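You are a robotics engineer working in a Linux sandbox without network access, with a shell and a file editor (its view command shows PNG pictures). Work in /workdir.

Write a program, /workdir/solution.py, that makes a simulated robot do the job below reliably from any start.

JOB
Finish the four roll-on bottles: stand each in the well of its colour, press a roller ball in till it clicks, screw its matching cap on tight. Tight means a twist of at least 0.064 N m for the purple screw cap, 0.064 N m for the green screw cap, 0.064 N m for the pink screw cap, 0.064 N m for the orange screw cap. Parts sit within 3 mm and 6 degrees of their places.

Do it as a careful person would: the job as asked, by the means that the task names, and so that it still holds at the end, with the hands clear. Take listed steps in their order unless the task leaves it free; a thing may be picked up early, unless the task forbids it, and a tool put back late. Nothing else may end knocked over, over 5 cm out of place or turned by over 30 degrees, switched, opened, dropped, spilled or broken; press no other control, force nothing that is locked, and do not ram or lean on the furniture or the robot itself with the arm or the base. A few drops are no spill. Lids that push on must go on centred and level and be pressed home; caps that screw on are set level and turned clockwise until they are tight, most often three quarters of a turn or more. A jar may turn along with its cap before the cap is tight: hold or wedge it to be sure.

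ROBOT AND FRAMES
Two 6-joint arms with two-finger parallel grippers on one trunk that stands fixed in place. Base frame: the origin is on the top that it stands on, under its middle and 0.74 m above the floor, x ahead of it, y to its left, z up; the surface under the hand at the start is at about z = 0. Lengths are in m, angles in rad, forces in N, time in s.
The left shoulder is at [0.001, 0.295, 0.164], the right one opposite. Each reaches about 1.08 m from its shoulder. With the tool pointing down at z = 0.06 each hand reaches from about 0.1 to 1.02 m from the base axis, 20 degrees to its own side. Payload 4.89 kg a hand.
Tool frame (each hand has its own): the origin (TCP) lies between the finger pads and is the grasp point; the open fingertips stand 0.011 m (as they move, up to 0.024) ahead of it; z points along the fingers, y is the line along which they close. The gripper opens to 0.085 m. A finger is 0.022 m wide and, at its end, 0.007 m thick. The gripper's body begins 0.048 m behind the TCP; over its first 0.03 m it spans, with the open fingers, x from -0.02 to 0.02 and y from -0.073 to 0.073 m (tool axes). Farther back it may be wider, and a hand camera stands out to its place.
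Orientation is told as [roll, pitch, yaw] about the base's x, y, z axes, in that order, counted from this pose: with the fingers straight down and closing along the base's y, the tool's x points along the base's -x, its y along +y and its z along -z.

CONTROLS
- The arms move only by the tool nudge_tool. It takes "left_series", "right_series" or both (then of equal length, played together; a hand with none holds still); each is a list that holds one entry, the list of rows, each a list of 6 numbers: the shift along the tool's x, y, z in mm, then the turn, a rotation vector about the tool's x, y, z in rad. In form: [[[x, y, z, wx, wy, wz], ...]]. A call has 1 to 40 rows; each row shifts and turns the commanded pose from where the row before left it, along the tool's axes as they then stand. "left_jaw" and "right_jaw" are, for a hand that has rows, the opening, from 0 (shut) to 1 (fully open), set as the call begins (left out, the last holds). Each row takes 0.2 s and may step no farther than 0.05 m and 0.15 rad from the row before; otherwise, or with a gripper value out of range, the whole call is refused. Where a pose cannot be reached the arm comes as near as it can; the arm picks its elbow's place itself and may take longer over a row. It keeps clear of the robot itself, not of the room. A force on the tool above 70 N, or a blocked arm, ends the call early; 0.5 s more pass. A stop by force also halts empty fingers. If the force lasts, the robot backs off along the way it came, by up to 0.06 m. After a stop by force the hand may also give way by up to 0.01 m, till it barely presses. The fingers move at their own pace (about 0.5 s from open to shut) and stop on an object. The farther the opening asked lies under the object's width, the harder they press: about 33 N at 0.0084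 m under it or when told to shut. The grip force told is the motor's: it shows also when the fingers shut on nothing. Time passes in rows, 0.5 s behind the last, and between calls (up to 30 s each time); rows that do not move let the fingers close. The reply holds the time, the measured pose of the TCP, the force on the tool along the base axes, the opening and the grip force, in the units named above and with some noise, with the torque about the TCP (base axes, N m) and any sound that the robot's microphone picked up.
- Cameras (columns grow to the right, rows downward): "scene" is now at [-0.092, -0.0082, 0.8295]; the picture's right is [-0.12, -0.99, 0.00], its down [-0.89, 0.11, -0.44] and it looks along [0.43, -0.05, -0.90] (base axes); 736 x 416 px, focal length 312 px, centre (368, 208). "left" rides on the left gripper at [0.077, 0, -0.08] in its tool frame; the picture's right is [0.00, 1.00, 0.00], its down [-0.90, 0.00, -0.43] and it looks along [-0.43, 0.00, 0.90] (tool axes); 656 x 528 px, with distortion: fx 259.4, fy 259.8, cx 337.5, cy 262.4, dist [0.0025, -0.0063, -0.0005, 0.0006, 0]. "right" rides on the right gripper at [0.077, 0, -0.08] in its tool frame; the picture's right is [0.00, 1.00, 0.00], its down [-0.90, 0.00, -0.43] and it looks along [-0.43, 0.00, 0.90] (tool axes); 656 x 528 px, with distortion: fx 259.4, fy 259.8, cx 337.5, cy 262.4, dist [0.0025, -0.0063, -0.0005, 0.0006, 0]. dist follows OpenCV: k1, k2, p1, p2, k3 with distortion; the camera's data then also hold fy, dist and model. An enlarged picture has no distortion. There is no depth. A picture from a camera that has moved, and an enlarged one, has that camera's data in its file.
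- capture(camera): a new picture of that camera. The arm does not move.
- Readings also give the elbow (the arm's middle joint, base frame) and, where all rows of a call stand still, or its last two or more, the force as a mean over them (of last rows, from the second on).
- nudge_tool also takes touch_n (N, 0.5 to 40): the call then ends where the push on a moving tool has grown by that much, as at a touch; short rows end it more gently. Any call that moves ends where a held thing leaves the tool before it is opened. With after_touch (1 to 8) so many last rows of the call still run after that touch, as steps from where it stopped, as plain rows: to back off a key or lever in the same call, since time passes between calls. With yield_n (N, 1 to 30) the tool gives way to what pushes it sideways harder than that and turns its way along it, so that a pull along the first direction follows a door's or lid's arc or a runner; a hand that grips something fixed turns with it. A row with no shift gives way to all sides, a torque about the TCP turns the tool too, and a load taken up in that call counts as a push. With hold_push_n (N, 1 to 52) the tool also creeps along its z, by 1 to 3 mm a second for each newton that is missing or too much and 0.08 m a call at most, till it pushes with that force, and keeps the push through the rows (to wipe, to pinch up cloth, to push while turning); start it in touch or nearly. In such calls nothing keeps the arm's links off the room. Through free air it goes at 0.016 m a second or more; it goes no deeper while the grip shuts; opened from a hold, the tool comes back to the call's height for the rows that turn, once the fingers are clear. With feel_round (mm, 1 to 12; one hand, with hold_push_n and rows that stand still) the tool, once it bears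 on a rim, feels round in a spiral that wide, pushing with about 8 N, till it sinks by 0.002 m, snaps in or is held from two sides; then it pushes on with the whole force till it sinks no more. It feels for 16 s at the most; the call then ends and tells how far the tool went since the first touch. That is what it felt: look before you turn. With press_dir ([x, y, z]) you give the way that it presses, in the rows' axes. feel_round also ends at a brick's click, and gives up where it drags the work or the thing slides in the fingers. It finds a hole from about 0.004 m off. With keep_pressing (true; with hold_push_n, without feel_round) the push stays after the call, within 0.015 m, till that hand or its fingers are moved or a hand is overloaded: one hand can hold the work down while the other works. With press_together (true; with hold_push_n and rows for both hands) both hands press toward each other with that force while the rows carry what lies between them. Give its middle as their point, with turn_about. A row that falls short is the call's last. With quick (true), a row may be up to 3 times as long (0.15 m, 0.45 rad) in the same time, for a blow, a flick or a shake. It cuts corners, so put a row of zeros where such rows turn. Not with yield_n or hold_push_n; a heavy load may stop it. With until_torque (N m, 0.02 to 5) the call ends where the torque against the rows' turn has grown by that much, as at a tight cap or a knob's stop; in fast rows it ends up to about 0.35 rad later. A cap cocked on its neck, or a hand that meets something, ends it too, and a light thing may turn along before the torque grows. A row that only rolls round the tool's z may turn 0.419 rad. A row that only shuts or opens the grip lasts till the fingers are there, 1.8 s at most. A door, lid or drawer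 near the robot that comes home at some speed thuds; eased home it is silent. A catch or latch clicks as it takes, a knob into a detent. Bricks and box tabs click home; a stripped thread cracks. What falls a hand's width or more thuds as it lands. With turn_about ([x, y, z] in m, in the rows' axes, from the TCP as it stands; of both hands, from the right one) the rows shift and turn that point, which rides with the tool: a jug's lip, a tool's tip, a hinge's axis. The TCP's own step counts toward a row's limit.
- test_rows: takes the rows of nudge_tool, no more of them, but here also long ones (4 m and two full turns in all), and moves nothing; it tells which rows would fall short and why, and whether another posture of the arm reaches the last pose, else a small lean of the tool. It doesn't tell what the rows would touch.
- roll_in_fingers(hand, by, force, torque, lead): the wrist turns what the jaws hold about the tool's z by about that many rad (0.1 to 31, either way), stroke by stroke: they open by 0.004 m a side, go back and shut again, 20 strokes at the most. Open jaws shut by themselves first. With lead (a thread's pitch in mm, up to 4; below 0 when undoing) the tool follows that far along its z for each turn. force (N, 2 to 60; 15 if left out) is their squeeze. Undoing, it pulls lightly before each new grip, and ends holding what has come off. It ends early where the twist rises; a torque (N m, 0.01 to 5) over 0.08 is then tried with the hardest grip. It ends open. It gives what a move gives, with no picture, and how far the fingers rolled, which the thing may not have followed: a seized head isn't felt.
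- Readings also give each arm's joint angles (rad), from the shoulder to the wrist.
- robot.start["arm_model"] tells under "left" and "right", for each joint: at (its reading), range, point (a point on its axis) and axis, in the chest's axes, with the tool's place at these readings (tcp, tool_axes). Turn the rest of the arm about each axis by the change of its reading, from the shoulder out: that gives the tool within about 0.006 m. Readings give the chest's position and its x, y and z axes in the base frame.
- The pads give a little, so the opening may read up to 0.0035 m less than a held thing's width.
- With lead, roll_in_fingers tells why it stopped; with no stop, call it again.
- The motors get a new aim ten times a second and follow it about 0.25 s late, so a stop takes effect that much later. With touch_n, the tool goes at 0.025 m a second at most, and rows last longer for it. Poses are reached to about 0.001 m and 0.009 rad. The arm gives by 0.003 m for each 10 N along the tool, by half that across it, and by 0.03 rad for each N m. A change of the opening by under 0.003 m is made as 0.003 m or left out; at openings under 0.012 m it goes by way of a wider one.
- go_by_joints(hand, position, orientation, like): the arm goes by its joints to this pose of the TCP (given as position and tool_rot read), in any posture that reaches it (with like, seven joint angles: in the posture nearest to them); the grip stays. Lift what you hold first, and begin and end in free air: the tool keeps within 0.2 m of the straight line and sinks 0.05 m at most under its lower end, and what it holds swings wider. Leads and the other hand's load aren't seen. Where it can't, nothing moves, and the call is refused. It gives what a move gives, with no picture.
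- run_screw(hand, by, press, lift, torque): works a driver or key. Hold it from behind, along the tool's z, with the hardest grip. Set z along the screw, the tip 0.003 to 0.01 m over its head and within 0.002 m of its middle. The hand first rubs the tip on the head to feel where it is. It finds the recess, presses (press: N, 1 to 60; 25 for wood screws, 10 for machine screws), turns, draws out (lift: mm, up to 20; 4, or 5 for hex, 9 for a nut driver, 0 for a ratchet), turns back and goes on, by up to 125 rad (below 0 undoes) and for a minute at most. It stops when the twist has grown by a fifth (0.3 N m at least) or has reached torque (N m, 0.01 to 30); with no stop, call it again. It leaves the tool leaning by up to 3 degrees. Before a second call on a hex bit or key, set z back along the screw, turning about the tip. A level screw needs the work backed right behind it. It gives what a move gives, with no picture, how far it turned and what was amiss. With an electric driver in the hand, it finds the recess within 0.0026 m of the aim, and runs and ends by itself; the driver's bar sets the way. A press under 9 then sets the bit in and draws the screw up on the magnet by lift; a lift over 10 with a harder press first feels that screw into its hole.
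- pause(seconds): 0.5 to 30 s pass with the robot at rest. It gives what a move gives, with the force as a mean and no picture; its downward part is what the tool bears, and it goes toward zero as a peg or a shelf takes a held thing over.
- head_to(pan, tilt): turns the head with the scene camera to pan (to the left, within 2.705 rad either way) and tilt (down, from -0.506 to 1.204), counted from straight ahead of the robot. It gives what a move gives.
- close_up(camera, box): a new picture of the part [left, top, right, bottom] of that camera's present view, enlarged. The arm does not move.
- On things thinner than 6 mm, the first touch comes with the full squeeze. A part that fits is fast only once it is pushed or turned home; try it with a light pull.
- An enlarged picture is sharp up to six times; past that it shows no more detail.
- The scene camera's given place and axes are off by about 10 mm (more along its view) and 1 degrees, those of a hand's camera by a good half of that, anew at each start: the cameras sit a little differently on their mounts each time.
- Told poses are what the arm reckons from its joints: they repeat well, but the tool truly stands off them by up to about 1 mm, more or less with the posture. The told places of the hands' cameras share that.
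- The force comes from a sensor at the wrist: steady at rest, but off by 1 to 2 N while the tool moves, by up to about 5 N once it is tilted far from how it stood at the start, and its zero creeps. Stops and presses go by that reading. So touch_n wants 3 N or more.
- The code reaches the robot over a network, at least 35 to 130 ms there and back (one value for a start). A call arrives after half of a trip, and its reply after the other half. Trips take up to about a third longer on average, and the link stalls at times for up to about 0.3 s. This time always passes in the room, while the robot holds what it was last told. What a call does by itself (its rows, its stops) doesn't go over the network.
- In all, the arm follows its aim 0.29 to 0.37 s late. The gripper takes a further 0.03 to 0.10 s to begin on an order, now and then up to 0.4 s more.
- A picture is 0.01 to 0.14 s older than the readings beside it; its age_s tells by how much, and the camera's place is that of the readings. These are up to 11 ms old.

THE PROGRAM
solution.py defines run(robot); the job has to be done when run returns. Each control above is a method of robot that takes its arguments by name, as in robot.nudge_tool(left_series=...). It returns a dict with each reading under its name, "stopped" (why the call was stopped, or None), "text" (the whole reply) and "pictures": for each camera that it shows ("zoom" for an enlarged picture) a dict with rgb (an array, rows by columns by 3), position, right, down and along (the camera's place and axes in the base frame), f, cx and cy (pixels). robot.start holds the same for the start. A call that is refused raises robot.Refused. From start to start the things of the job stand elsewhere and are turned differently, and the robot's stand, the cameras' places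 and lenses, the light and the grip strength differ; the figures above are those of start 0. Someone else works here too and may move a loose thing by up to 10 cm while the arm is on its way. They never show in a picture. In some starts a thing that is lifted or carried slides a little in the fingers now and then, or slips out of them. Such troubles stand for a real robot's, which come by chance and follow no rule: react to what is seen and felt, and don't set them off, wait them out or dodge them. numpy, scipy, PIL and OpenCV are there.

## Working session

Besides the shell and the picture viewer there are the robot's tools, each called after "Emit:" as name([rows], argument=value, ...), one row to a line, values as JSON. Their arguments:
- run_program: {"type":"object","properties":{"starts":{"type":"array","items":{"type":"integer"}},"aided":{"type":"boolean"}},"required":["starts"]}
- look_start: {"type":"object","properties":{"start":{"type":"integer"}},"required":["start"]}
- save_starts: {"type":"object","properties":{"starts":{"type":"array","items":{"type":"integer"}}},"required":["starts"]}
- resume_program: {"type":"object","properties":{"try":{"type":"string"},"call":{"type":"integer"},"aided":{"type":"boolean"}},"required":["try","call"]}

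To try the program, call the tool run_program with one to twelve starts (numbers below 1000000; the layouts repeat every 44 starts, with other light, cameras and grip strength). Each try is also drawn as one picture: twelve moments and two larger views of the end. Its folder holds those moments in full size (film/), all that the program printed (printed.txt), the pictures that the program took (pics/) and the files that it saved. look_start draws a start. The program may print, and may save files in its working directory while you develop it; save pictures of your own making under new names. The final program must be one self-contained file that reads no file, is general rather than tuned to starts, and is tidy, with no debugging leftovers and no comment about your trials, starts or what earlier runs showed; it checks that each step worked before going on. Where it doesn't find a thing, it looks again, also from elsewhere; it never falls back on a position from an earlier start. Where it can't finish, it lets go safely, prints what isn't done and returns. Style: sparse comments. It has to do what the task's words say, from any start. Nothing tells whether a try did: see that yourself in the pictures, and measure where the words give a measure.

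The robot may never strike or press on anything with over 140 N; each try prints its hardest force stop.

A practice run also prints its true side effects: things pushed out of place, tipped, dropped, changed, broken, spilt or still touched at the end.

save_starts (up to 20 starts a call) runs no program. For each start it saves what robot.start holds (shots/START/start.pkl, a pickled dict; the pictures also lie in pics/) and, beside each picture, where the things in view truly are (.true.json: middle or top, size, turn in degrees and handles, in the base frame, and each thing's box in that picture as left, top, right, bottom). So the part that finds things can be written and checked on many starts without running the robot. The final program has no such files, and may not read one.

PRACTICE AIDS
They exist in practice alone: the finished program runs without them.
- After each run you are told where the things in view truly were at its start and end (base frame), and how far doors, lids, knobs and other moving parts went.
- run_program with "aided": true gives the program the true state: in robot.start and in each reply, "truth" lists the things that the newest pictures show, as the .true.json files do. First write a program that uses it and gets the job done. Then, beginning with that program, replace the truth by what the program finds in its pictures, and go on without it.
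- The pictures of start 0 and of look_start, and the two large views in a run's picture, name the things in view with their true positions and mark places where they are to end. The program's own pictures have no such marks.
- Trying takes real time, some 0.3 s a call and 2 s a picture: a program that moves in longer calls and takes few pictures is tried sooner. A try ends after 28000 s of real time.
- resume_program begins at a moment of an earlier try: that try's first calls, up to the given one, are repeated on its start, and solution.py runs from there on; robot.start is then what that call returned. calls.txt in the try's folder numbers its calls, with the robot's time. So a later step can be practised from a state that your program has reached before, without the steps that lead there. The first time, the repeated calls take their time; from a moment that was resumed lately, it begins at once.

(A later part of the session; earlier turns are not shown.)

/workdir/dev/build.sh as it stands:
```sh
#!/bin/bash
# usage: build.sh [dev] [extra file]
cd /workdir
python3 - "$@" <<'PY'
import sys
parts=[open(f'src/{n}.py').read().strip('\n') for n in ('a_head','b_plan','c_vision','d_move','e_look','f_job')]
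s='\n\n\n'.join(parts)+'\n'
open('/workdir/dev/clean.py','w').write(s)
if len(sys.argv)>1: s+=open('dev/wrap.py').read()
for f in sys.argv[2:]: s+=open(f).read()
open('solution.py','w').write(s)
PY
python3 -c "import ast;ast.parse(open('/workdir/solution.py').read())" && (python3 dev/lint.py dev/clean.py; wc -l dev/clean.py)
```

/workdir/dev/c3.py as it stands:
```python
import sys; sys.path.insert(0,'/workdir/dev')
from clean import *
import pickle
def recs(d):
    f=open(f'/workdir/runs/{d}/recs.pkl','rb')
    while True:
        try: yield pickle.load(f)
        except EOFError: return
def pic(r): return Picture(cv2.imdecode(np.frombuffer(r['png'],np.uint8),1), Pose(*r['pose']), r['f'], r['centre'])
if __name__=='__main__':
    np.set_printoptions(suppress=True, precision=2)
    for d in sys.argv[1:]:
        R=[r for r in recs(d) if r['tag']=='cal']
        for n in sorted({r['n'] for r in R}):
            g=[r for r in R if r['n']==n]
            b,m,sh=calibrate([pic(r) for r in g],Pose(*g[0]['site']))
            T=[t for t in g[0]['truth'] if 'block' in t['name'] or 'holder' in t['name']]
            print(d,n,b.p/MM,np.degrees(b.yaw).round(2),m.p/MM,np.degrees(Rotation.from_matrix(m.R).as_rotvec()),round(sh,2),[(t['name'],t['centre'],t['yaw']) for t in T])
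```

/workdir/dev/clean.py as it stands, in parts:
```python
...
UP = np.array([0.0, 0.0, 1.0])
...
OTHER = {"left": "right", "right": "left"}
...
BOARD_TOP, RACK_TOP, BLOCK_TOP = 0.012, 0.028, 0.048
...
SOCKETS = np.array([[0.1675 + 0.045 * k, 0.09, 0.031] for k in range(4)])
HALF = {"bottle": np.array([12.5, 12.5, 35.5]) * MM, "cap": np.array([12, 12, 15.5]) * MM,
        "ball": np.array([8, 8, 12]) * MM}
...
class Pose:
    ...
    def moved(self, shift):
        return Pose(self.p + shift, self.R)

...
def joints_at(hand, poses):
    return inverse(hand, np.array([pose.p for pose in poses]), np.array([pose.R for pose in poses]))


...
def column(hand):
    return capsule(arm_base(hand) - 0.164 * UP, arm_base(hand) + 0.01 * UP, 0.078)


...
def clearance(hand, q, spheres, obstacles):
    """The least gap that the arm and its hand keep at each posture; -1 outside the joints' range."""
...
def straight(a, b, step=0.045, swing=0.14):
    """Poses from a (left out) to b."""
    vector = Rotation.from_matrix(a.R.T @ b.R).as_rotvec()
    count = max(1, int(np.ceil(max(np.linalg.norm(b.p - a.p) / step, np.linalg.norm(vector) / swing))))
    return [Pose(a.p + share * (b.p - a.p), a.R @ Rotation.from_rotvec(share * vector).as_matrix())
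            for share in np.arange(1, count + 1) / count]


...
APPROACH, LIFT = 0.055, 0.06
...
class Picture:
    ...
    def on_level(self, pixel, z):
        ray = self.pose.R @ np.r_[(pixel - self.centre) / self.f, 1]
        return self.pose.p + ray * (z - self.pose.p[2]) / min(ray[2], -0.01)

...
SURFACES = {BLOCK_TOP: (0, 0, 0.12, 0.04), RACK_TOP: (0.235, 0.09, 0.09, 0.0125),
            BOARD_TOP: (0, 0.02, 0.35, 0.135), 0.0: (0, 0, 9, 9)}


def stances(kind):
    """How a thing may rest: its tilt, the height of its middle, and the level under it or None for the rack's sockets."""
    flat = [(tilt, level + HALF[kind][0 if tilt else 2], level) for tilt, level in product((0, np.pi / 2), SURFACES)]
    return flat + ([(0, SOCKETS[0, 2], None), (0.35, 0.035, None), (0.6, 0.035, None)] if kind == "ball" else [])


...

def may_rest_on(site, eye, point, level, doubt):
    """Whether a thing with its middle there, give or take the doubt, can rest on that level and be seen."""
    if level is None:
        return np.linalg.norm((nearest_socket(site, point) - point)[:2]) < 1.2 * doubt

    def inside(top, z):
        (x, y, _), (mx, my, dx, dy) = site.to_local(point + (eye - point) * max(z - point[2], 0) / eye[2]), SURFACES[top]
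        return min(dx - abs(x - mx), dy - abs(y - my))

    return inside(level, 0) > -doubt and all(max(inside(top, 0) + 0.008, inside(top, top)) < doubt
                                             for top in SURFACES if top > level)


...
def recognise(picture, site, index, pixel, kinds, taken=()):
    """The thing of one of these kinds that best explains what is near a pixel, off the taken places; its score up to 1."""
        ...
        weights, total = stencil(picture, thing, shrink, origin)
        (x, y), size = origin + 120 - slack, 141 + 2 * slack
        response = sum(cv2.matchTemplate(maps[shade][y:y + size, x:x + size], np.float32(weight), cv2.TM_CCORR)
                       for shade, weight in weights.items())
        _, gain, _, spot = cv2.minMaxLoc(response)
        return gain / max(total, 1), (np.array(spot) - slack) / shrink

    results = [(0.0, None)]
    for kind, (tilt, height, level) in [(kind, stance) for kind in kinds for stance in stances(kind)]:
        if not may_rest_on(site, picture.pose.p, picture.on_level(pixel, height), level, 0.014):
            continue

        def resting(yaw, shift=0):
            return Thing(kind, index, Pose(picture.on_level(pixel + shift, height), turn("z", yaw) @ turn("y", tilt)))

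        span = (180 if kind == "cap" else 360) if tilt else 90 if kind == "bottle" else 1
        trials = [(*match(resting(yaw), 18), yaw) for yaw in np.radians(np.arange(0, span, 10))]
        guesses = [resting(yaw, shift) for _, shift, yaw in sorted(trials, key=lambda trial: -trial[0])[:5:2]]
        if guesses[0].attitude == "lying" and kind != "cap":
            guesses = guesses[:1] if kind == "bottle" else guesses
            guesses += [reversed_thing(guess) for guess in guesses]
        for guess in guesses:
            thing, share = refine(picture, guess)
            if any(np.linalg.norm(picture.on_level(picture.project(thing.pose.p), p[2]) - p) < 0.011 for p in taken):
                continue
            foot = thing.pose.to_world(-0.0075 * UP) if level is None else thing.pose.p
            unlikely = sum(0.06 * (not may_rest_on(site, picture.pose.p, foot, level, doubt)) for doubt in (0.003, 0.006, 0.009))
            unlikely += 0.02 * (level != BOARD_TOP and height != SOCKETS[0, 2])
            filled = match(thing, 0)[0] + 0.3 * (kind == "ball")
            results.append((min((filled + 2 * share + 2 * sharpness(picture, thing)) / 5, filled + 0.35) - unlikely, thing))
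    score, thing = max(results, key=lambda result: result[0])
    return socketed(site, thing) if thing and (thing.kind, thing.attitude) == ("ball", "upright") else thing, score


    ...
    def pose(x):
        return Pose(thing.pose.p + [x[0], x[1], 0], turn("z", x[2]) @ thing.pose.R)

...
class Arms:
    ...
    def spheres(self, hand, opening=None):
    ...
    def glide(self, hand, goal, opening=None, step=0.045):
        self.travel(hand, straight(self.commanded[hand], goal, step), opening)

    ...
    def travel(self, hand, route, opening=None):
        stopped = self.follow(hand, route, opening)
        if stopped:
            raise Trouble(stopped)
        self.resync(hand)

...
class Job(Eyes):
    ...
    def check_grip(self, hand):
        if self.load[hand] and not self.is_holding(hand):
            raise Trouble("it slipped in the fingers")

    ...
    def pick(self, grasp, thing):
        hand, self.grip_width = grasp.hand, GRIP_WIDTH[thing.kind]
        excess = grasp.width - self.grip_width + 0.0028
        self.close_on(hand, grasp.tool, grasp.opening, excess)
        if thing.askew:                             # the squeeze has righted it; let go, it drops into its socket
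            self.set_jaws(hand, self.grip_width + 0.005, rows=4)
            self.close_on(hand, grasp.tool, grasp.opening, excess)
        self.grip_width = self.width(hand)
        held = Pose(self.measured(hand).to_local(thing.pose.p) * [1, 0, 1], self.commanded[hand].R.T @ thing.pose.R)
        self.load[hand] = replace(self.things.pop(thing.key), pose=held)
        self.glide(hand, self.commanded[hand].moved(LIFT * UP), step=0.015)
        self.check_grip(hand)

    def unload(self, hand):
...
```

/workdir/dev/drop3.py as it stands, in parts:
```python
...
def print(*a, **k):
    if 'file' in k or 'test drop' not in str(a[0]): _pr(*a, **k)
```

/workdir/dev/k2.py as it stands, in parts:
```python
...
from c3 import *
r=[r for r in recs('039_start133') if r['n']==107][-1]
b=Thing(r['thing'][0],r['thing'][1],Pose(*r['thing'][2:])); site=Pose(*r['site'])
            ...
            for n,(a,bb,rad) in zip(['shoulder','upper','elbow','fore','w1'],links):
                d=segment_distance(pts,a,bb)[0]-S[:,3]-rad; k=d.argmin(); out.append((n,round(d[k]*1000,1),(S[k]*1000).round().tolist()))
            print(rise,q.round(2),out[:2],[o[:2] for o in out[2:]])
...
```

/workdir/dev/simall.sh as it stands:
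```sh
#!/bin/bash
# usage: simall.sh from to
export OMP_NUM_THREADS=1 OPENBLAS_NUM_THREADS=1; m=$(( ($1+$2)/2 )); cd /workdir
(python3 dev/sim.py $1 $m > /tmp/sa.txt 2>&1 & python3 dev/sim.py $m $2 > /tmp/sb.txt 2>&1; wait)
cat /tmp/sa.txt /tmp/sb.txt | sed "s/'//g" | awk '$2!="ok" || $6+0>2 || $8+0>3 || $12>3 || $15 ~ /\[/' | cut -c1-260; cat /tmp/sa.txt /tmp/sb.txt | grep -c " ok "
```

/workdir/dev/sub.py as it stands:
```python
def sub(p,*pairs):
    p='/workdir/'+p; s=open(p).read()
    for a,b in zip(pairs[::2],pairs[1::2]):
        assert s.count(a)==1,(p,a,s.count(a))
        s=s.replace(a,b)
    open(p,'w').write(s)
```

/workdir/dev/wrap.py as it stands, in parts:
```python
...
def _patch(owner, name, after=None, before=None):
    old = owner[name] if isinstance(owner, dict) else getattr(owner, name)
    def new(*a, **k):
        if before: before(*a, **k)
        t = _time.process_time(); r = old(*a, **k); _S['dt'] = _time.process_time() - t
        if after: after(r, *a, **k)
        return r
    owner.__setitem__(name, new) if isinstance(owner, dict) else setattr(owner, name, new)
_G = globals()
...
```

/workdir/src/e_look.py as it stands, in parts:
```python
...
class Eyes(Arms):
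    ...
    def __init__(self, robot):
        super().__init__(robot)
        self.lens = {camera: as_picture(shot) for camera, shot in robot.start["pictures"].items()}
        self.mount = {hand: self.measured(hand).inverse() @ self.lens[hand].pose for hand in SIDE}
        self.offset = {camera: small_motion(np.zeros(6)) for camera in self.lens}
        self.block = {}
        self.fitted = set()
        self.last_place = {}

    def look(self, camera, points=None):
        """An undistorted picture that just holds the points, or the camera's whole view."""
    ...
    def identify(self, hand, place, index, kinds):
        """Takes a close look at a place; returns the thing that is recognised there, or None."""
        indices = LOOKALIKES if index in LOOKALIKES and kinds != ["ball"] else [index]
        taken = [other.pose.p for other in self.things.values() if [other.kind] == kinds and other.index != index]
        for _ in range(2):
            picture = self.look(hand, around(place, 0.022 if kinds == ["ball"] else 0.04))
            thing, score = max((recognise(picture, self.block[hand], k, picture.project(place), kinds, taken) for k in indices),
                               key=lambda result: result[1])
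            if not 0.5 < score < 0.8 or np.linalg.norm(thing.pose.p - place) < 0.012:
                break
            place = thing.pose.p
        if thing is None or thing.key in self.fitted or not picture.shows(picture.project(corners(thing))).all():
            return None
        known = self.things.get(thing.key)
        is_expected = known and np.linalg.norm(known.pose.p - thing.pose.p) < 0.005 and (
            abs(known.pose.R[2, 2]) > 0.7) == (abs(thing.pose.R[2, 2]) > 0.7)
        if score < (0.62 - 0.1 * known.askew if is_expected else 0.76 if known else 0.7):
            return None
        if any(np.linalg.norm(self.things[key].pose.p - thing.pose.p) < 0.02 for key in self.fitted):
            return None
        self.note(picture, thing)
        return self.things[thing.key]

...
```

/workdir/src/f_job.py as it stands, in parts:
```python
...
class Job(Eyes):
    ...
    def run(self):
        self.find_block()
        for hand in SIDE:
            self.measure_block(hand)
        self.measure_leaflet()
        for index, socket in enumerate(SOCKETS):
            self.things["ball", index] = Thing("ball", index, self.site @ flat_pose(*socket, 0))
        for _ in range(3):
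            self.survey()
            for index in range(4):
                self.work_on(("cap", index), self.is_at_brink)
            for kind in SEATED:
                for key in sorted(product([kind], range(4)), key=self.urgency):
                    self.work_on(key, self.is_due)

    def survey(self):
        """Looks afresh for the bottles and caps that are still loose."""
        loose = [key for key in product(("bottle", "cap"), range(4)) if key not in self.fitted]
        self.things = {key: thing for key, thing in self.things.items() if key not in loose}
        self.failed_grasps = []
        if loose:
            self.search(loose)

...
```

```bash
cd /workdir && sed -i 's/for g in find_grasps(.left.,b,.shift.,obs)\[:40\]:/for g in sorted([Grasp("left",t,w,w,c) for t,w,c in candidate_shapes(b,"shift")],key=lambda g: np.linalg.norm(g.tool.p-[0.2357,0.4115,0.0241])):/; s/<0.003:/<0.03:/' dev/k2.py && python3 dev/k2.py; ls runs/039_start133/film | head -20
```

```text
tool [0.23394463 0.40320005 0.02453207] [[0.24, 0.95, -0.2], [0.73, -0.31, -0.61], [-0.64, 0.0, -0.77]]
0 [[-1.08 -0.25  2.7   1.76  1.46 -3.01]] [('shoulder', np.float64(23.4), [-38.0, 0.0, -103.0, 25.0]), ('upper', np.float64(32.6), [-38.0, 0.0, -103.0, 25.0])] [('elbow', np.float64(409.7)), ('fore', np.float64(131.2)), ('w1', np.float64(78.0))]
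      w2 [[71.0, 75.0, 82.0, 92.0, 105.0, 120.0], [54.0, 69.0, 83.0, 98.0, 113.0, 128.0]]
      flange [[140.0, 120.0, 101.0, 83.0, 68.0, 55.0], [148.0, 128.0, 109.0, 91.0, 76.0, 63.0]]
      along upper -0.061 dir in tool [-0.54 -0.34  0.77]
0.02 [[-1.08 -0.33  2.67  1.65  1.46 -3.01]] [('shoulder', np.float64(18.6), [-38.0, 0.0, -103.0, 25.0]), ('upper', np.float64(27.9), [-38.0, 0.0, -103.0, 25.0])] [('elbow', np.float64(398.3)), ('fore', np.float64(131.2)), ('w1', np.float64(78.0))]
      w2 [[86.0, 88.0, 93.0, 101.0, 112.0, 125.0], [67.0, 80.0, 93.0, 106.0, 119.0, 133.0]]
      flange [[146.0, 125.0, 104.0, 85.0, 68.0, 52.0], [154.0, 133.0, 112.0, 93.0, 76.0, 60.0]]
      along upper -0.049 dir in tool [-0.47 -0.33  0.81]
0.04 [[-1.08 -0.4   2.63  1.55  1.46 -3.01]] [('shoulder', np.float64(17.4), [-38.0, 0.0, -103.0, 25.0]), ('upper', np.float64(26.7), [-38.0, 0.0, -103.0, 25.0])] [('elbow', np.float64(387.0)), ('fore', np.float64(131.2)), ('w1', np.float64(78.0))]
      w2 [[101.0, 102.0, 105.0, 111.0, 120.0, 131.0], [81.0, 93.0, 104.0, 116.0, 127.0, 139.0]]
      flange [[153.0, 131.0, 110.0, 89.0, 70.0, 52.0], [161.0, 139.0, 118.0, 97.0, 78.0, 60.0]]
      along upper -0.037 dir in tool [-0.42 -0.32  0.85]
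0.06 [[-1.08 -0.45  2.6   1.45  1.46 -3.01]] [('shoulder', np.float64(20.0), [-38.0, 0.0, -103.0, 25.0]), ('upper', np.float64(28.7), [0.0, -26.0, -36.0, 18.0])] [('elbow', np.float64(376.0)), ('fore', np.float64(131.2)), ('w1', np.float64(78.0))]
      w2 [[117.0, 116.0, 118.0, 123.0, 130.0, 139.0], [95.0, 105.0, 116.0, 126.0, 137.0, 147.0]]
      flange [[162.0, 139.0, 117.0, 95.0, 74.0, 54.0], [170.0, 147.0, 125.0, 103.0, 82.0, 63.0]]
      along upper -0.084 dir in tool [-0.41 -0.03  0.91]
00_0s.png
01_33s.png
02_57s.png
03_92s.png
04_136s.png
05_193s.png
06_241s.png
07_336s.png
08_471s.png
09_617s.png
10_685s.png
11_771s.png
```

```bash
cd /workdir && sed -i "s/^r=\[r for r in recs('039_start133') if r\['n'\]==107\]\[-1\]/r=max([r for r in recs('039_start133') if r['n']==107],key=lambda r:r['score'])/; s/round(d\[k\]\*1000,1)/float(round(d[k]*1000,1))/" dev/k2.py && python3 dev/k2.py | cut -c1-170
```

```text
tool [0.23576811 0.41173091 0.024     ] [[-0.16, -0.95, -0.28], [-0.47, 0.32, -0.82], [0.87, 0.0, -0.5]]
0 [[-1.12  0.14  2.56  1.65  1.46  0.07]] [('shoulder', 35.5, [80.0, 9.0, -101.0, 20.0]), ('upper', 43.8, [80.0, 9.0, -101.0, 20.0])] [('elbow', 365.0), ('fore', 131.3), 
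      w2 [[126.0, 131.0, 138.0, 148.0, 159.0, 172.0], [103.0, 118.0, 133.0, 149.0, 164.0, 180.0]]
      flange [[193.0, 172.0, 152.0, 133.0, 115.0, 98.0], [199.0, 180.0, 160.0, 141.0, 123.0, 106.0]]
      along upper -0.004 dir in tool [0.6  0.2  0.77]
0.02 [[-1.12  0.06  2.54  1.56  1.46  0.07]] [('shoulder', 33.7, [80.0, 9.0, -101.0, 20.0]), ('upper', 41.8, [80.0, 9.0, -101.0, 20.0])] [('elbow', 353.6), ('fore', 131.3
      w2 [[135.0, 138.0, 143.0, 150.0, 160.0, 172.0], [109.0, 123.0, 137.0, 151.0, 165.0, 179.0]]
      flange [[193.0, 172.0, 150.0, 130.0, 110.0, 92.0], [200.0, 179.0, 158.0, 138.0, 118.0, 100.0]]
      along upper 0.007 dir in tool [0.54 0.2  0.82]
0.04 [[-1.12 -0.01  2.52  1.47  1.46  0.07]] [('shoulder', 35.4, [80.0, 9.0, -101.0, 20.0]), ('upper', 42.1, [80.0, 9.0, -101.0, 20.0])] [('elbow', 342.1), ('fore', 131.3
      w2 [[144.0, 145.0, 149.0, 154.0, 162.0, 172.0], [118.0, 130.0, 142.0, 155.0, 167.0, 180.0]]
      flange [[195.0, 172.0, 150.0, 129.0, 108.0, 88.0], [201.0, 180.0, 158.0, 137.0, 116.0, 96.0]]
      along upper 0.019 dir in tool [0.48 0.2  0.85]
0.06 [[-1.12 -0.07  2.5   1.39  1.46  0.07]] [('shoulder', 30.3, [8.0, 16.0, 20.0, 4.0]), ('upper', 38.9, [8.0, 16.0, 20.0, 4.0])] [('elbow', 330.6), ('fore', 131.3), ('w
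      w2 [[155.0, 155.0, 156.0, 160.0, 166.0, 175.0], [126.0, 137.0, 149.0, 160.0, 171.0, 182.0]]
      flange [[198.0, 175.0, 152.0, 129.0, 107.0, 86.0], [204.0, 182.0, 159.0, 137.0, 115.0, 94.0]]
      along upper -0.087 dir in tool [0.4  0.38 0.83]
```

```bash
cd /workdir && cp -r src dev/src_039 && cp dev/clean.py dev/old.py && python3 - <<'EOF'
import sys; sys.path.insert(0,'dev')
from sub import sub
sub('src/f_job.py',
'''        self.glide(hand, self.commanded[hand].moved(LIFT * UP), step=0.015)
        self.check_grip(hand)
''',
'''        self.lift(hand)

    def lift(self, hand):
        """Raises the load, though not into the arm's own shoulder."""
        rising = straight(self.commanded[hand], self.commanded[hand].moved(LIFT * UP), 0.015)
        gaps = clearance(hand, joints_at(hand, rising), self.spheres(hand), [column(OTHER[hand])])
        self.travel(hand, rising[:max(2, np.cumprod(gaps > 0).sum())])
        self.check_grip(hand)
''')
sub('src/c_vision.py',
'''def stances(kind):
    """How a thing may rest: its tilt, the height of its middle, and the level under it or None for the rack's sockets."""
    flat = [(tilt, level + HALF[kind][0 if tilt else 2], level) for tilt, level in product((0, np.pi / 2), SURFACES)]
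    return flat + ([(0, SOCKETS[0, 2], None), (0.35, 0.035, None), (0.6, 0.035, None)] if kind == "ball" else [])
''',
'''SLANTS = {"bottle": (1.15, 1.35), "cap": (0.82, 1.0, 1.2), "ball": ()}


@dataclass
class Stance:
    """How a thing may rest. The level is that of the surface under it, or None in a socket of the rack."""
    tilt: float
    height: float
    level: float

    @property
    def is_propped(self):
        return 0 < self.tilt < np.pi / 2


def stances(kind):
    radius, _, half = HALF[kind]
    resting = [Stance(tilt, level + half * np.cos(tilt) + radius * np.sin(tilt), level)
               for tilt, level in product((0, np.pi / 2, *SLANTS[kind]), SURFACES)]
    in_socket = [Stance(0, SOCKETS[0, 2], None), Stance(0.35, 0.035, None), Stance(0.6, 0.035, None)]
    return resting + (in_socket if kind == "ball" else [])
''',
'''0.0: (0, 0, 9, 9)}


SLANTS''', '''0.0: (0, 0, 9, 9)}
SLANTS''',
'''def may_rest_on(site, eye, point, level, doubt):
    """Whether a thing with its middle there, give or take the doubt, can rest on that level and be seen."""
    if level is None:
''',
'''def may_rest(site, eye, point, stance, doubt):
    """Whether a thing with its middle there, give or take the doubt, can have that stance and be seen."""
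    if stance.level is None:
''',
'''    return inside(level, 0) > -doubt and all(max(inside(top, 0) + 0.008, inside(top, top)) < doubt
                                             for top in SURFACES if top > level)
''',
'''    steps = [top for top in SURFACES if top > stance.level]
    if stance.is_propped and not any(inside(top, 0) > -0.018 - doubt for top in steps):
        return False
    return inside(stance.level, 0) > -doubt and all(max(inside(top, 0) + 0.008, inside(top, top)) < doubt for top in steps)
''',
'''    for kind, (tilt, height, level) in [(kind, stance) for kind in kinds for stance in stances(kind)]:
        if not may_rest_on(site, picture.pose.p, picture.on_level(pixel, height), level, 0.014):
''',
'''    for kind, stance in [(kind, stance) for kind in kinds for stance in stances(kind)]:
        tilt, height, level = stance.tilt, stance.height, stance.level
        if not may_rest(site, picture.pose.p, picture.on_level(pixel, height), stance, 0.014):
''',
'''(not may_rest_on(site, picture.pose.p, foot, level, doubt))''', '''(not may_rest(site, picture.pose.p, foot, stance, doubt))''',
'''            unlikely += 0.02 * (level != BOARD_TOP and height != SOCKETS[0, 2])
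''',
'''            unlikely += 0.02 * (level not in (BOARD_TOP, None)) + (0.02 if level is None else 0.05) * stance.is_propped
''')
EOF
dev/build.sh dev; cat > dev/r1.py <<'EOF'
# regression of recognise on recorded pictures near the steps
import sys, glob, os, time; sys.path.insert(0,'/workdir/dev')
from c3 import *
cv2.setNumThreads(1)
n=ch=0; t0=time.time()
for d in sys.argv[1:]:
    for r in recs(os.path.basename(d)):
        if r['tag']!='see' or r['kinds']==['ball']: continue
        site=Pose(*r['site']); p=Picture(None,Pose(*r['pose']),r['f'],r['centre'])
        if r['score']<0.35 or not any(s.is_propped and may_rest(site,p.pose.p,p.on_level(r['pixel'],s.height),s,0.014) for k in r['kinds'] for s in stances(k)): continue
        p=pic(r); t,s=recognise(p,site,r['index'],r['pixel'],r['kinds']); n+=1
        if abs(s-r['score'])>0.005 and s>0.6:
            ch+=1; T=[x for x in r['truth'] if np.linalg.norm(x['centre']-t.pose.p)<0.02]
            print(os.path.basename(d),r['n'],t.name,'old',r['thing'][0],round(np.degrees(np.arccos(r['thing'][3][2,2]))),round(r['score'],2),'new',round(np.degrees(np.arccos(t.pose.R[2,2]))),round(s,2),(t.pose.p*1000).round(),[(x['tilt'],((t.pose.p-x['centre'])*1000).round().tolist()) for x in T],flush=True)
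print(n,ch,round(time.time()-t0))
EOF
export OMP_NUM_THREADS=1; (timeout 560 python3 dev/r1.py runs/039_start126 runs/036* runs/038_start11* > /tmp/r1a.txt 2>&1 & timeout 560 python3 dev/r1.py runs/030* > /tmp/r1b.txt 2>&1; wait); cat /tmp/r1a.txt /tmp/r1b.txt | cut -c1-130
```

```text
longest line 133
1792 dev/clean.py
039_start126 520 pink cap old cap 0 0.67 new 47 0.86 [424.  97.  19.] []
039_start126 526 pink cap old cap 90 0.66 new 57 0.75 [425.  96.  18.] []
039_start126 527 pink cap old cap 90 0.67 new 57 0.75 [425.  97.  18.] []
039_start126 536 pink cap old cap 90 0.66 new 47 0.83 [425.  96.  19.] []
039_start126 537 pink cap old cap 90 0.66 new 47 0.83 [425.  96.  19.] []
039_start126 545 pink cap old cap 90 0.69 new 69 0.85 [424.  96.  17.] []
039_start126 546 pink cap old cap 90 0.68 new 69 0.85 [425.  96.  17.] []
039_start126 550 pink cap old cap 90 0.63 new 47 0.9 [425.  97.  19.] []
039_start126 551 pink cap old cap 90 0.62 new 57 0.81 [426.  96.  18.] []
039_start126 562 pink cap old cap 90 0.73 new 47 0.84 [425.  95.  19.] []
039_start126 563 pink cap old cap 90 0.75 new 47 0.83 [425.  95.  19.] []
039_start126 567 pink cap old cap 90 0.59 new 47 0.83 [424.  97.  19.] []
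039_start126 568 pink cap old cap 90 0.6 new 47 0.83 [424.  97.  19.] []
039_start126 569 pink cap old cap 90 0.61 new 47 0.85 [424.  97.  19.] []
039_start126 571 pink cap old cap 90 0.6 new 47 0.8 [424.  97.  19.] []
039_start126 572 pink cap old cap 90 0.61 new 47 0.87 [424.  97.  19.] []
039_start126 578 pink cap old cap 90 0.65 new 57 0.78 [425.  97.  18.] []
039_start126 582 pink cap old cap 90 0.63 new 47 0.92 [425.  96.  19.] []
039_start126 583 pink cap old cap 90 0.64 new 47 0.92 [425.  96.  19.] []
039_start126 587 pink cap old cap 90 0.69 new 47 0.91 [426.  98.  19.] []
039_start126 588 pink cap old cap 90 0.7 new 57 0.91 [425.  97.  18.] []
039_start126 591 pink cap old cap 90 0.62 new 47 0.83 [424.  96.  19.] []
039_start126 593 pink cap old cap 90 0.63 new 47 0.87 [424.  96.  19.] []
039_start126 594 pink cap old cap 90 0.62 new 47 0.88 [424.  96.  19.] []
039_start126 598 pink cap old cap 90 0.66 new 47 0.92 [424.  97.  19.] []
039_start126 599 pink cap old cap 90 0.66 new 47 0.92 [425.  97.  19.] []
039_start126 603 pink cap old cap 90 0.61 new 47 0.92 [424.  96.  19.] []
039_start126 604 pink cap old cap 90 0.62 new 47 0.92 [424.  96.  19.] []
039_start126 608 pink cap old cap 90 0.69 new 57 0.87 [425.  98.  18.] []
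039_start126 609 pink cap old cap 90 0.7 new 57 0.89 [425.  97.  18.] []
039_start126 612 pink cap old cap 90 0.59 new 47 0.87 [425.  96.  19.] []
039_start126 614 pink cap old cap 90 0.57 new 47 0.85 [425.  96.  19.] []
039_start126 615 pink cap old cap 90 0.6 new 47 0.87 [425.  96.  19.] []
039_start126 619 pink cap old cap 90 0.66 new 47 0.92 [425.  97.  19.] []
039_start126 620 pink cap old cap 90 0.68 new 47 0.92 [425.  97.  19.] []
039_start126 624 pink cap old cap 90 0.63 new 47 0.92 [424.  96.  19.] []
039_start126 625 pink cap old cap 90 0.63 new 47 0.92 [424.  96.  19.] []
039_start126 629 pink cap old cap 90 0.69 new 57 0.88 [425.  97.  18.] []
039_start126 630 pink cap old cap 90 0.7 new 57 0.9 [425.  97.  18.] []
039_start126 633 pink cap old cap 90 0.6 new 47 0.88 [425.  96.  19.] []
039_start126 635 pink cap old cap 90 0.6 new 47 0.86 [425.  96.  19.] []
039_start126 636 pink cap old cap 90 0.6 new 47 0.87 [425.  96.  19.] []
175 42 171
79 0 68
```

```bash
cd /workdir && python3 dev/mkres.py 039_start126 "{('cap',2),('cap',3)}" && dev/build.sh dev dev/res.py && timeout 500 dev/simall.sh 0 44; python3 dev/sim.py 1 | cut -c1-200
```

```text
longest line 133
1792 dev/clean.py
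44
('bottle', 0) shift right -> lying [-0.3    0.015  0.024]
('bottle', 0) tip left -> upright [-0.27   0.075  0.047]
('bottle', 2) tip left -> upright [-0.3    0.075  0.047]
('bottle', 3) tip right -> upright [-0.27  -0.075  0.047]
('cap', 0) tip left -> upright [ 0.3   -0.015  0.027]
('cap', 1) shift left -> lying [ 0.3   -0.015  0.023]
('cap', 1) tip left -> upright [-0.21  -0.015  0.027]
('cap', 2) tip left -> upright [-0.15   0.105  0.027]
('cap', 3) shift left -> lying [ 0.21  -0.015  0.023]
('cap', 3) tip left -> upright [-0.21   0.105  0.027]
1 ok  {'put': 10, 'noway': 0, 'short': 0, 'rows': 1469} maxput 2 stroke 5.3  10s
```

Emit:
resume_program(try="039_start126", call=518, aided=true)

```text
start 126: the program ran to its end; ended at 893 s after 121 calls; force stops 0; side effects: none; picture: runs/040_start126/film.png
truly, at the start (base frame, m): lavender oil bottle middle [0.107, 0.304, 0.013], turned -89.0 degrees; mint oil bottle middle [0.254, 0.323, 0.048], turned 18.0 degrees; rose oil bottle middle [0.171, 0.183, 0.048], turned 6.0 degrees; orange oil bottle middle [0.088, 0.14, 0.013], turned -96.0 degrees; purple screw cap middle [0.328, -0.328, 0.024], turned 149.0 degrees; roller ball middle [0.307, -0.22, 0.031], turned -97.0 degrees; green screw cap middle [0.113, -0.199, 0.024], turned 62.0 degrees; pink screw cap middle [0.362, 0.081, 0.024], turned -79.0 degrees; roller ball middle [0.295, -0.31, 0.031], turned -97.0 degrees; orange screw cap middle [0.191, -0.308, 0.024], turned 66.0 degrees; roll-on bottle leaflet middle [0.529, -0.005, 0.133], turned -94.0 degrees; grey work board middle [0.265, -0.001, 0.014], turned -97.0 degrees; capping block middle [0.245, 0.002, 0.03], turned -97.0 degrees
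truly, at the end (base frame, m): lavender oil bottle middle [0.256, 0.085, 0.06], turned -10.0 degrees; mint oil bottle middle [0.249, 0.03, 0.06], turned -100.0 degrees; rose oil bottle middle [0.242, -0.026, 0.06], turned -10.0 degrees; orange oil bottle middle [0.235, -0.081, 0.06], turned -100.0 degrees; purple screw cap middle [0.256, 0.085, 0.098], turned 19.0 degrees; green screw cap middle [0.249, 0.03, 0.098], turned 72.0 degrees; roller ball middle [0.242, -0.026, 0.098], turned -78.0 degrees; pink screw cap middle [0.242, -0.026, 0.098], turned 44.0 degrees; roller ball middle [0.235, -0.081, 0.098], turned -78.0 degrees; orange screw cap middle [0.235, -0.081, 0.098], turned -157.0 degrees; capping block middle [0.245, 0.002, 0.03], turned -98.0 degrees; grey work board middle [0.265, -0.001, 0.014], turned -97.0 degrees; roll-on bottle leaflet middle [0.529, -0.005, 0.133], turned -94.0 degrees
t 893.2 calls 117 real 557
```

```bash
cd /workdir && python3 - <<'EOF'
import sys; sys.path.insert(0,'dev')
from sub import sub
sub('src/f_job.py',
'''        for _ in range(3):
            self.survey()
''',
'''        for leniency in (0.0, 0.05, 0.12):
            self.leniency = leniency
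            self.survey()
''')
sub('src/e_look.py',
'''        self.last_place = {}
''',
'''        self.last_place = {}
        self.leniency = 0.0     # how much worse than usual a thing may fit its picture
''',
'''        if score < (0.62''', '''        if score + self.leniency < (0.62''')
EOF
cat > dev/kind.py <<'EOF'

_patch(Job, 'find_block', lambda r, s: _G.update(_KIND='bottle' if s.site.p[1] > 0.03 else 'ball'))
EOF
dev/build.sh dev dev/drop3.py dev/kind.py
```

```text
longest line 133
1794 dev/clean.py
```

Emit:
run_program(starts=[38,41,16,39], aided=true)

```text
start 38: the program ran to its end; ended at 569 s after 509 calls; force stops 0; side effects: none; picture: runs/041_start38/film.png
truly, at the start (base frame, m): mint oil bottle middle [0.254, 0.322, 0.048], turned 18.0 degrees; rose oil bottle middle [0.171, 0.183, 0.048], turned 6.0 degrees; orange oil bottle middle [0.088, 0.14, 0.013], turned -96.0 degrees; roller ball middle [0.313, -0.176, 0.031], turned -97.0 degrees; purple screw cap middle [0.328, -0.328, 0.024], turned 149.0 degrees; green screw cap middle [0.113, -0.199, 0.024], turned 62.0 degrees; pink screw cap middle [0.362, 0.081, 0.024], turned -79.0 degrees; orange screw cap middle [0.19, -0.308, 0.024], turned 66.0 degrees; roll-on bottle leaflet middle [0.529, -0.006, 0.133], turned -94.0 degrees; grey work board middle [0.265, -0.001, 0.014], turned -97.0 degrees; capping block middle [0.245, 0.002, 0.03], turned -97.0 degrees
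truly, at the end (base frame, m): lavender oil bottle middle [0.107, 0.304, 0.013], turned -89.0 degrees; mint oil bottle middle [0.254, 0.322, 0.048], turned 18.0 degrees; rose oil bottle middle [0.171, 0.183, 0.048], turned 6.0 degrees; orange oil bottle middle [0.088, 0.14, 0.013], turned -96.0 degrees; roller ball middle [0.231, 0.246, 0.024], turned -118.0 degrees; purple screw cap middle [0.328, -0.328, 0.024], turned 149.0 degrees; roller ball middle [0.253, 0.182, 0.024], turned -82.0 degrees; green screw cap middle [0.113, -0.199, 0.024], turned 62.0 degrees; roller ball middle [0.438, 0.195, 0.008], turned -156.0 degrees; pink screw cap middle [0.362, 0.081, 0.024], turned -79.0 degrees; roller ball middle [0.593, -0.243, 0.008], turned -99.0 degrees; orange screw cap middle [0.19, -0.308, 0.024], turned 66.0 degrees; capping block middle [0.245, 0.002, 0.03], turned -97.0 degrees; grey work board middle [0.265, -0.001, 0.014], turned -97.0 degrees; roll-on bottle leaflet middle [0.529, -0.006, 0.133], turned -94.0 degrees
187s #168 roller ball: neither hand can get at it
190s #174 roller ball: neither hand can get at it
190s #174 LOST ('ball', 2) [-216.4  165.2    8. ]
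287s #280 roller ball: neither hand can get at it
297s #286 roller ball: neither hand can get at it
297s #286 LOST ('ball', 3) [-216.4  165.1    8. ]
426s #391 roller ball: it slipped in the fingers
569s #509 recovered 8 lost 2
aborted
t 569.0 calls 509 real 1296

start 41: the program ran to its end; ended at 884 s after 694 calls; force stops 0; side effects: none; picture: runs/041_start41/film.png
truly, at the start (base frame, m): lavender oil bottle middle [0.34, 0.057, 0.048], turned 133.0 degrees; mint oil bottle middle [0.389, -0.063, 0.048], turned 65.0 degrees; rose oil bottle middle [0.147, 0.176, 0.048], turned -175.0 degrees; orange oil bottle middle [0.11, 0.235, 0.048], turned 51.0 degrees; roller ball middle [0.382, -0.239, 0.031], turned -81.0 degrees; purple screw cap middle [0.189, -0.217, 0.024], turned 155.0 degrees; roller ball middle [0.389, -0.283, 0.031], turned -81.0 degrees; green screw cap middle [0.202, -0.337, 0.024], turned 117.0 degrees; roller ball middle [0.396, -0.328, 0.031], turned -81.0 degrees; pink screw cap middle [0.145, 0.005, 0.024], turned -79.0 degrees; roller ball middle [0.403, -0.372, 0.031], turned -81.0 degrees; orange screw cap middle [0.463, -0.369, 0.024], turned 126.0 degrees; roll-on bottle leaflet middle [0.539, 0.029, 0.133], turned -78.0 degrees
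truly, at the end (base frame, m): lavender oil bottle middle [0.34, 0.057, 0.048], turned 133.0 degrees; mint oil bottle middle [0.389, -0.063, 0.048], turned 65.0 degrees; rose oil bottle middle [0.147, 0.176, 0.048], turned -175.0 degrees; orange oil bottle middle [0.11, 0.235, 0.048], turned 51.0 degrees; roller ball middle [0.299, -0.387, 0.02], turned 93.0 degrees; purple screw cap middle [0.187, -0.219, 0.024], turned -121.0 degrees; roller ball middle [0.237, 0.18, 0.02], turned -17.0 degrees; green screw cap middle [0.199, -0.338, 0.024], turned -157.0 degrees; roller ball middle [0.383, -0.16, 0.02], turned 179.0 degrees; pink screw cap middle [0.058, -0.008, 0.012], turned 160.0 degrees; roller ball middle [0.284, -0.298, 0.024], turned -13.0 degrees; orange screw cap middle [0.461, -0.369, 0.024], turned -174.0 degrees; capping block middle [0.266, -0.088, 0.03], turned -81.0 degrees; grey work board middle [0.286, -0.085, 0.014], turned -81.0 degrees; roll-on bottle leaflet middle [0.539, 0.029, 0.133], turned -78.0 degrees
359s #301 roller ball: it slipped in the fingers
380s #319 roller ball: it slipped in the fingers
729s #591 roller ball: it is no longer where it was
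884s #694 recovered 16 lost 0
aborted
t 884.2 calls 694 real 1916

start 16: the program ran to its end; ended at 873 s after 639 calls; force stops 0; side effects: none; picture: runs/041_start16/film.png
truly, at the start (base frame, m): lavender oil bottle middle [0.4, 0.198, 0.048], turned 75.0 degrees; mint oil bottle middle [0.397, -0.016, 0.048], turned 132.0 degrees; rose oil bottle middle [0.344, 0.292, 0.048], turned -8.0 degrees; orange oil bottle middle [0.114, 0.162, 0.013], turned -67.0 degrees; roller ball middle [0.373, -0.196, 0.031], turned -91.0 degrees; purple screw cap middle [0.175, -0.24, 0.024], turned 163.0 degrees; roller ball middle [0.372, -0.241, 0.031], turned -91.0 degrees; green screw cap middle [0.42, -0.076, 0.024], turned -127.0 degrees; roller ball middle [0.37, -0.286, 0.031], turned -91.0 degrees; roller ball middle [0.369, -0.331, 0.031], turned -91.0 degrees; orange screw cap middle [0.041, -0.112, 0.012], turned 13.0 degrees; roll-on bottle leaflet middle [0.561, -0.052, 0.133], turned -90.0 degrees; capping block middle [0.287, -0.026, 0.03], turned -91.0 degrees; grey work board middle [0.307, -0.026, 0.014], turned -91.0 degrees
truly, at the end (base frame, m): lavender oil bottle middle [0.4, 0.198, 0.048], turned 75.0 degrees; mint oil bottle middle [0.397, -0.016, 0.048], turned 132.0 degrees; rose oil bottle middle [0.344, 0.292, 0.048], turned -8.0 degrees; orange oil bottle middle [0.114, 0.162, 0.013], turned -67.0 degrees; roller ball middle [0.309, 0.183, 0.024], turned -97.0 degrees; roller ball middle [0.218, 0.185, 0.024], turned -142.0 degrees; green screw cap middle [0.417, -0.077, 0.024], turned -167.0 degrees; roller ball middle [0.217, 0.126, 0.02], turned -60.0 degrees; pink screw cap middle [0.208, -0.365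, 0.024], turned -129.0 degrees; roller ball middle [0.251, 0.275, 0.024], turned -90.0 degrees; orange screw cap middle [0.041, -0.112, 0.012], turned 13.0 degrees; capping block middle [0.287, -0.026, 0.03], turned -91.0 degrees; grey work board middle [0.307, -0.026, 0.014], turned -91.0 degrees
873s #639 recovered 16 lost 0
aborted
t 872.6 calls 639 real 1869

start 39: the program ran to its end; ended at 680 s after 625 calls; force stops 0; side effects: ro mint was dropped, not set down; ro lavender was dropped, not set down; ro rose was dropped, not set down; picture: runs/041_start39/film.png
truly, at the start (base frame, m): lavender oil bottle middle [0.43, 0.116, 0.048], turned 104.0 degrees; mint oil bottle middle [0.167, 0.142, 0.013], turned 98.0 degrees; rose oil bottle middle [0.363, 0.208, 0.048], turned 21.0 degrees; orange oil bottle middle [0.399, -0.035, 0.048], turned -120.0 degrees; roller ball middle [0.406, -0.141, 0.031], turned -94.0 degrees; purple screw cap middle [0.245, -0.197, 0.024], turned 178.0 degrees; roller ball middle [0.403, -0.186, 0.031], turned -94.0 degrees; green screw cap middle [0.457, -0.104, 0.024], turned 93.0 degrees; roller ball middle [0.4, -0.231, 0.031], turned -94.0 degrees; pink screw cap middle [0.424, 0.159, 0.024], turned 7.0 degrees; roller ball middle [0.397, -0.275, 0.031], turned -94.0 degrees; orange screw cap middle [0.338, -0.282, 0.024], turned -172.0 degrees; roll-on bottle leaflet middle [0.601, 0.047, 0.133], turned -95.0 degrees; capping block middle [0.328, 0.033, 0.03], turned -94.0 degrees; grey work board middle [0.348, 0.031, 0.014], turned -94.0 degrees
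truly, at the end (base frame, m): lavender oil bottle middle [0.447, 0.235, 0.048], turned -90.0 degrees; mint oil bottle middle [0.334, 0.332, 0.048], turned 120.0 degrees; rose oil bottle middle [0.357, 0.24, 0.048], turned 0.0 degrees; orange oil bottle middle [0.453, 0.323, 0.048], turned -30.0 degrees; roller ball middle [0.406, -0.141, 0.031], turned -94.0 degrees; purple screw cap middle [0.242, -0.199, 0.024], turned -140.0 degrees; roller ball middle [0.403, -0.186, 0.031], turned -94.0 degrees; green screw cap middle [0.455, -0.102, 0.024], turned 134.0 degrees; roller ball middle [0.4, -0.231, 0.031], turned -94.0 degrees; pink screw cap middle [0.424, 0.162, 0.024], turned 87.0 degrees; roller ball middle [0.397, -0.275, 0.031], turned -94.0 degrees; orange screw cap middle [0.336, -0.28, 0.024], turned 138.0 degrees; roll-on bottle leaflet middle [0.601, 0.047, 0.133], turned -95.0 degrees; capping block middle [0.328, 0.033, 0.03], turned -94.0 degrees; grey work board middle [0.348, 0.031, 0.014], turned -94.0 degrees
680s #625 recovered 16 lost 0
aborted
t 679.5 calls 625 real 1562
```

```bash
cd /workdir && cat dev/build.sh && dev/build.sh && wc -l solution.py && ls
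```

```text
#!/bin/bash
# usage: build.sh [dev] [extra file]
cd /workdir
python3 - "$@" <<'PY'
import sys
parts=[open(f'src/{n}.py').read().strip('\n') for n in ('a_head','b_plan','c_vision','d_move','e_look','f_job')]
s='\n\n\n'.join(parts)+'\n'
open('/workdir/dev/clean.py','w').write(s)
if len(sys.argv)>1: s+=open('dev/wrap.py').read()
for f in sys.argv[2:]: s+=open(f).read()
open('solution.py','w').write(s)
PY
python3 -c "import ast;ast.parse(open('/workdir/solution.py').read())" && (python3 dev/lint.py dev/clean.py; wc -l dev/clean.py)
longest line 133
1794 dev/clean.py
1794 solution.py
dev
pics
runs
shots
solution.py
src
start0
stats_.py
```

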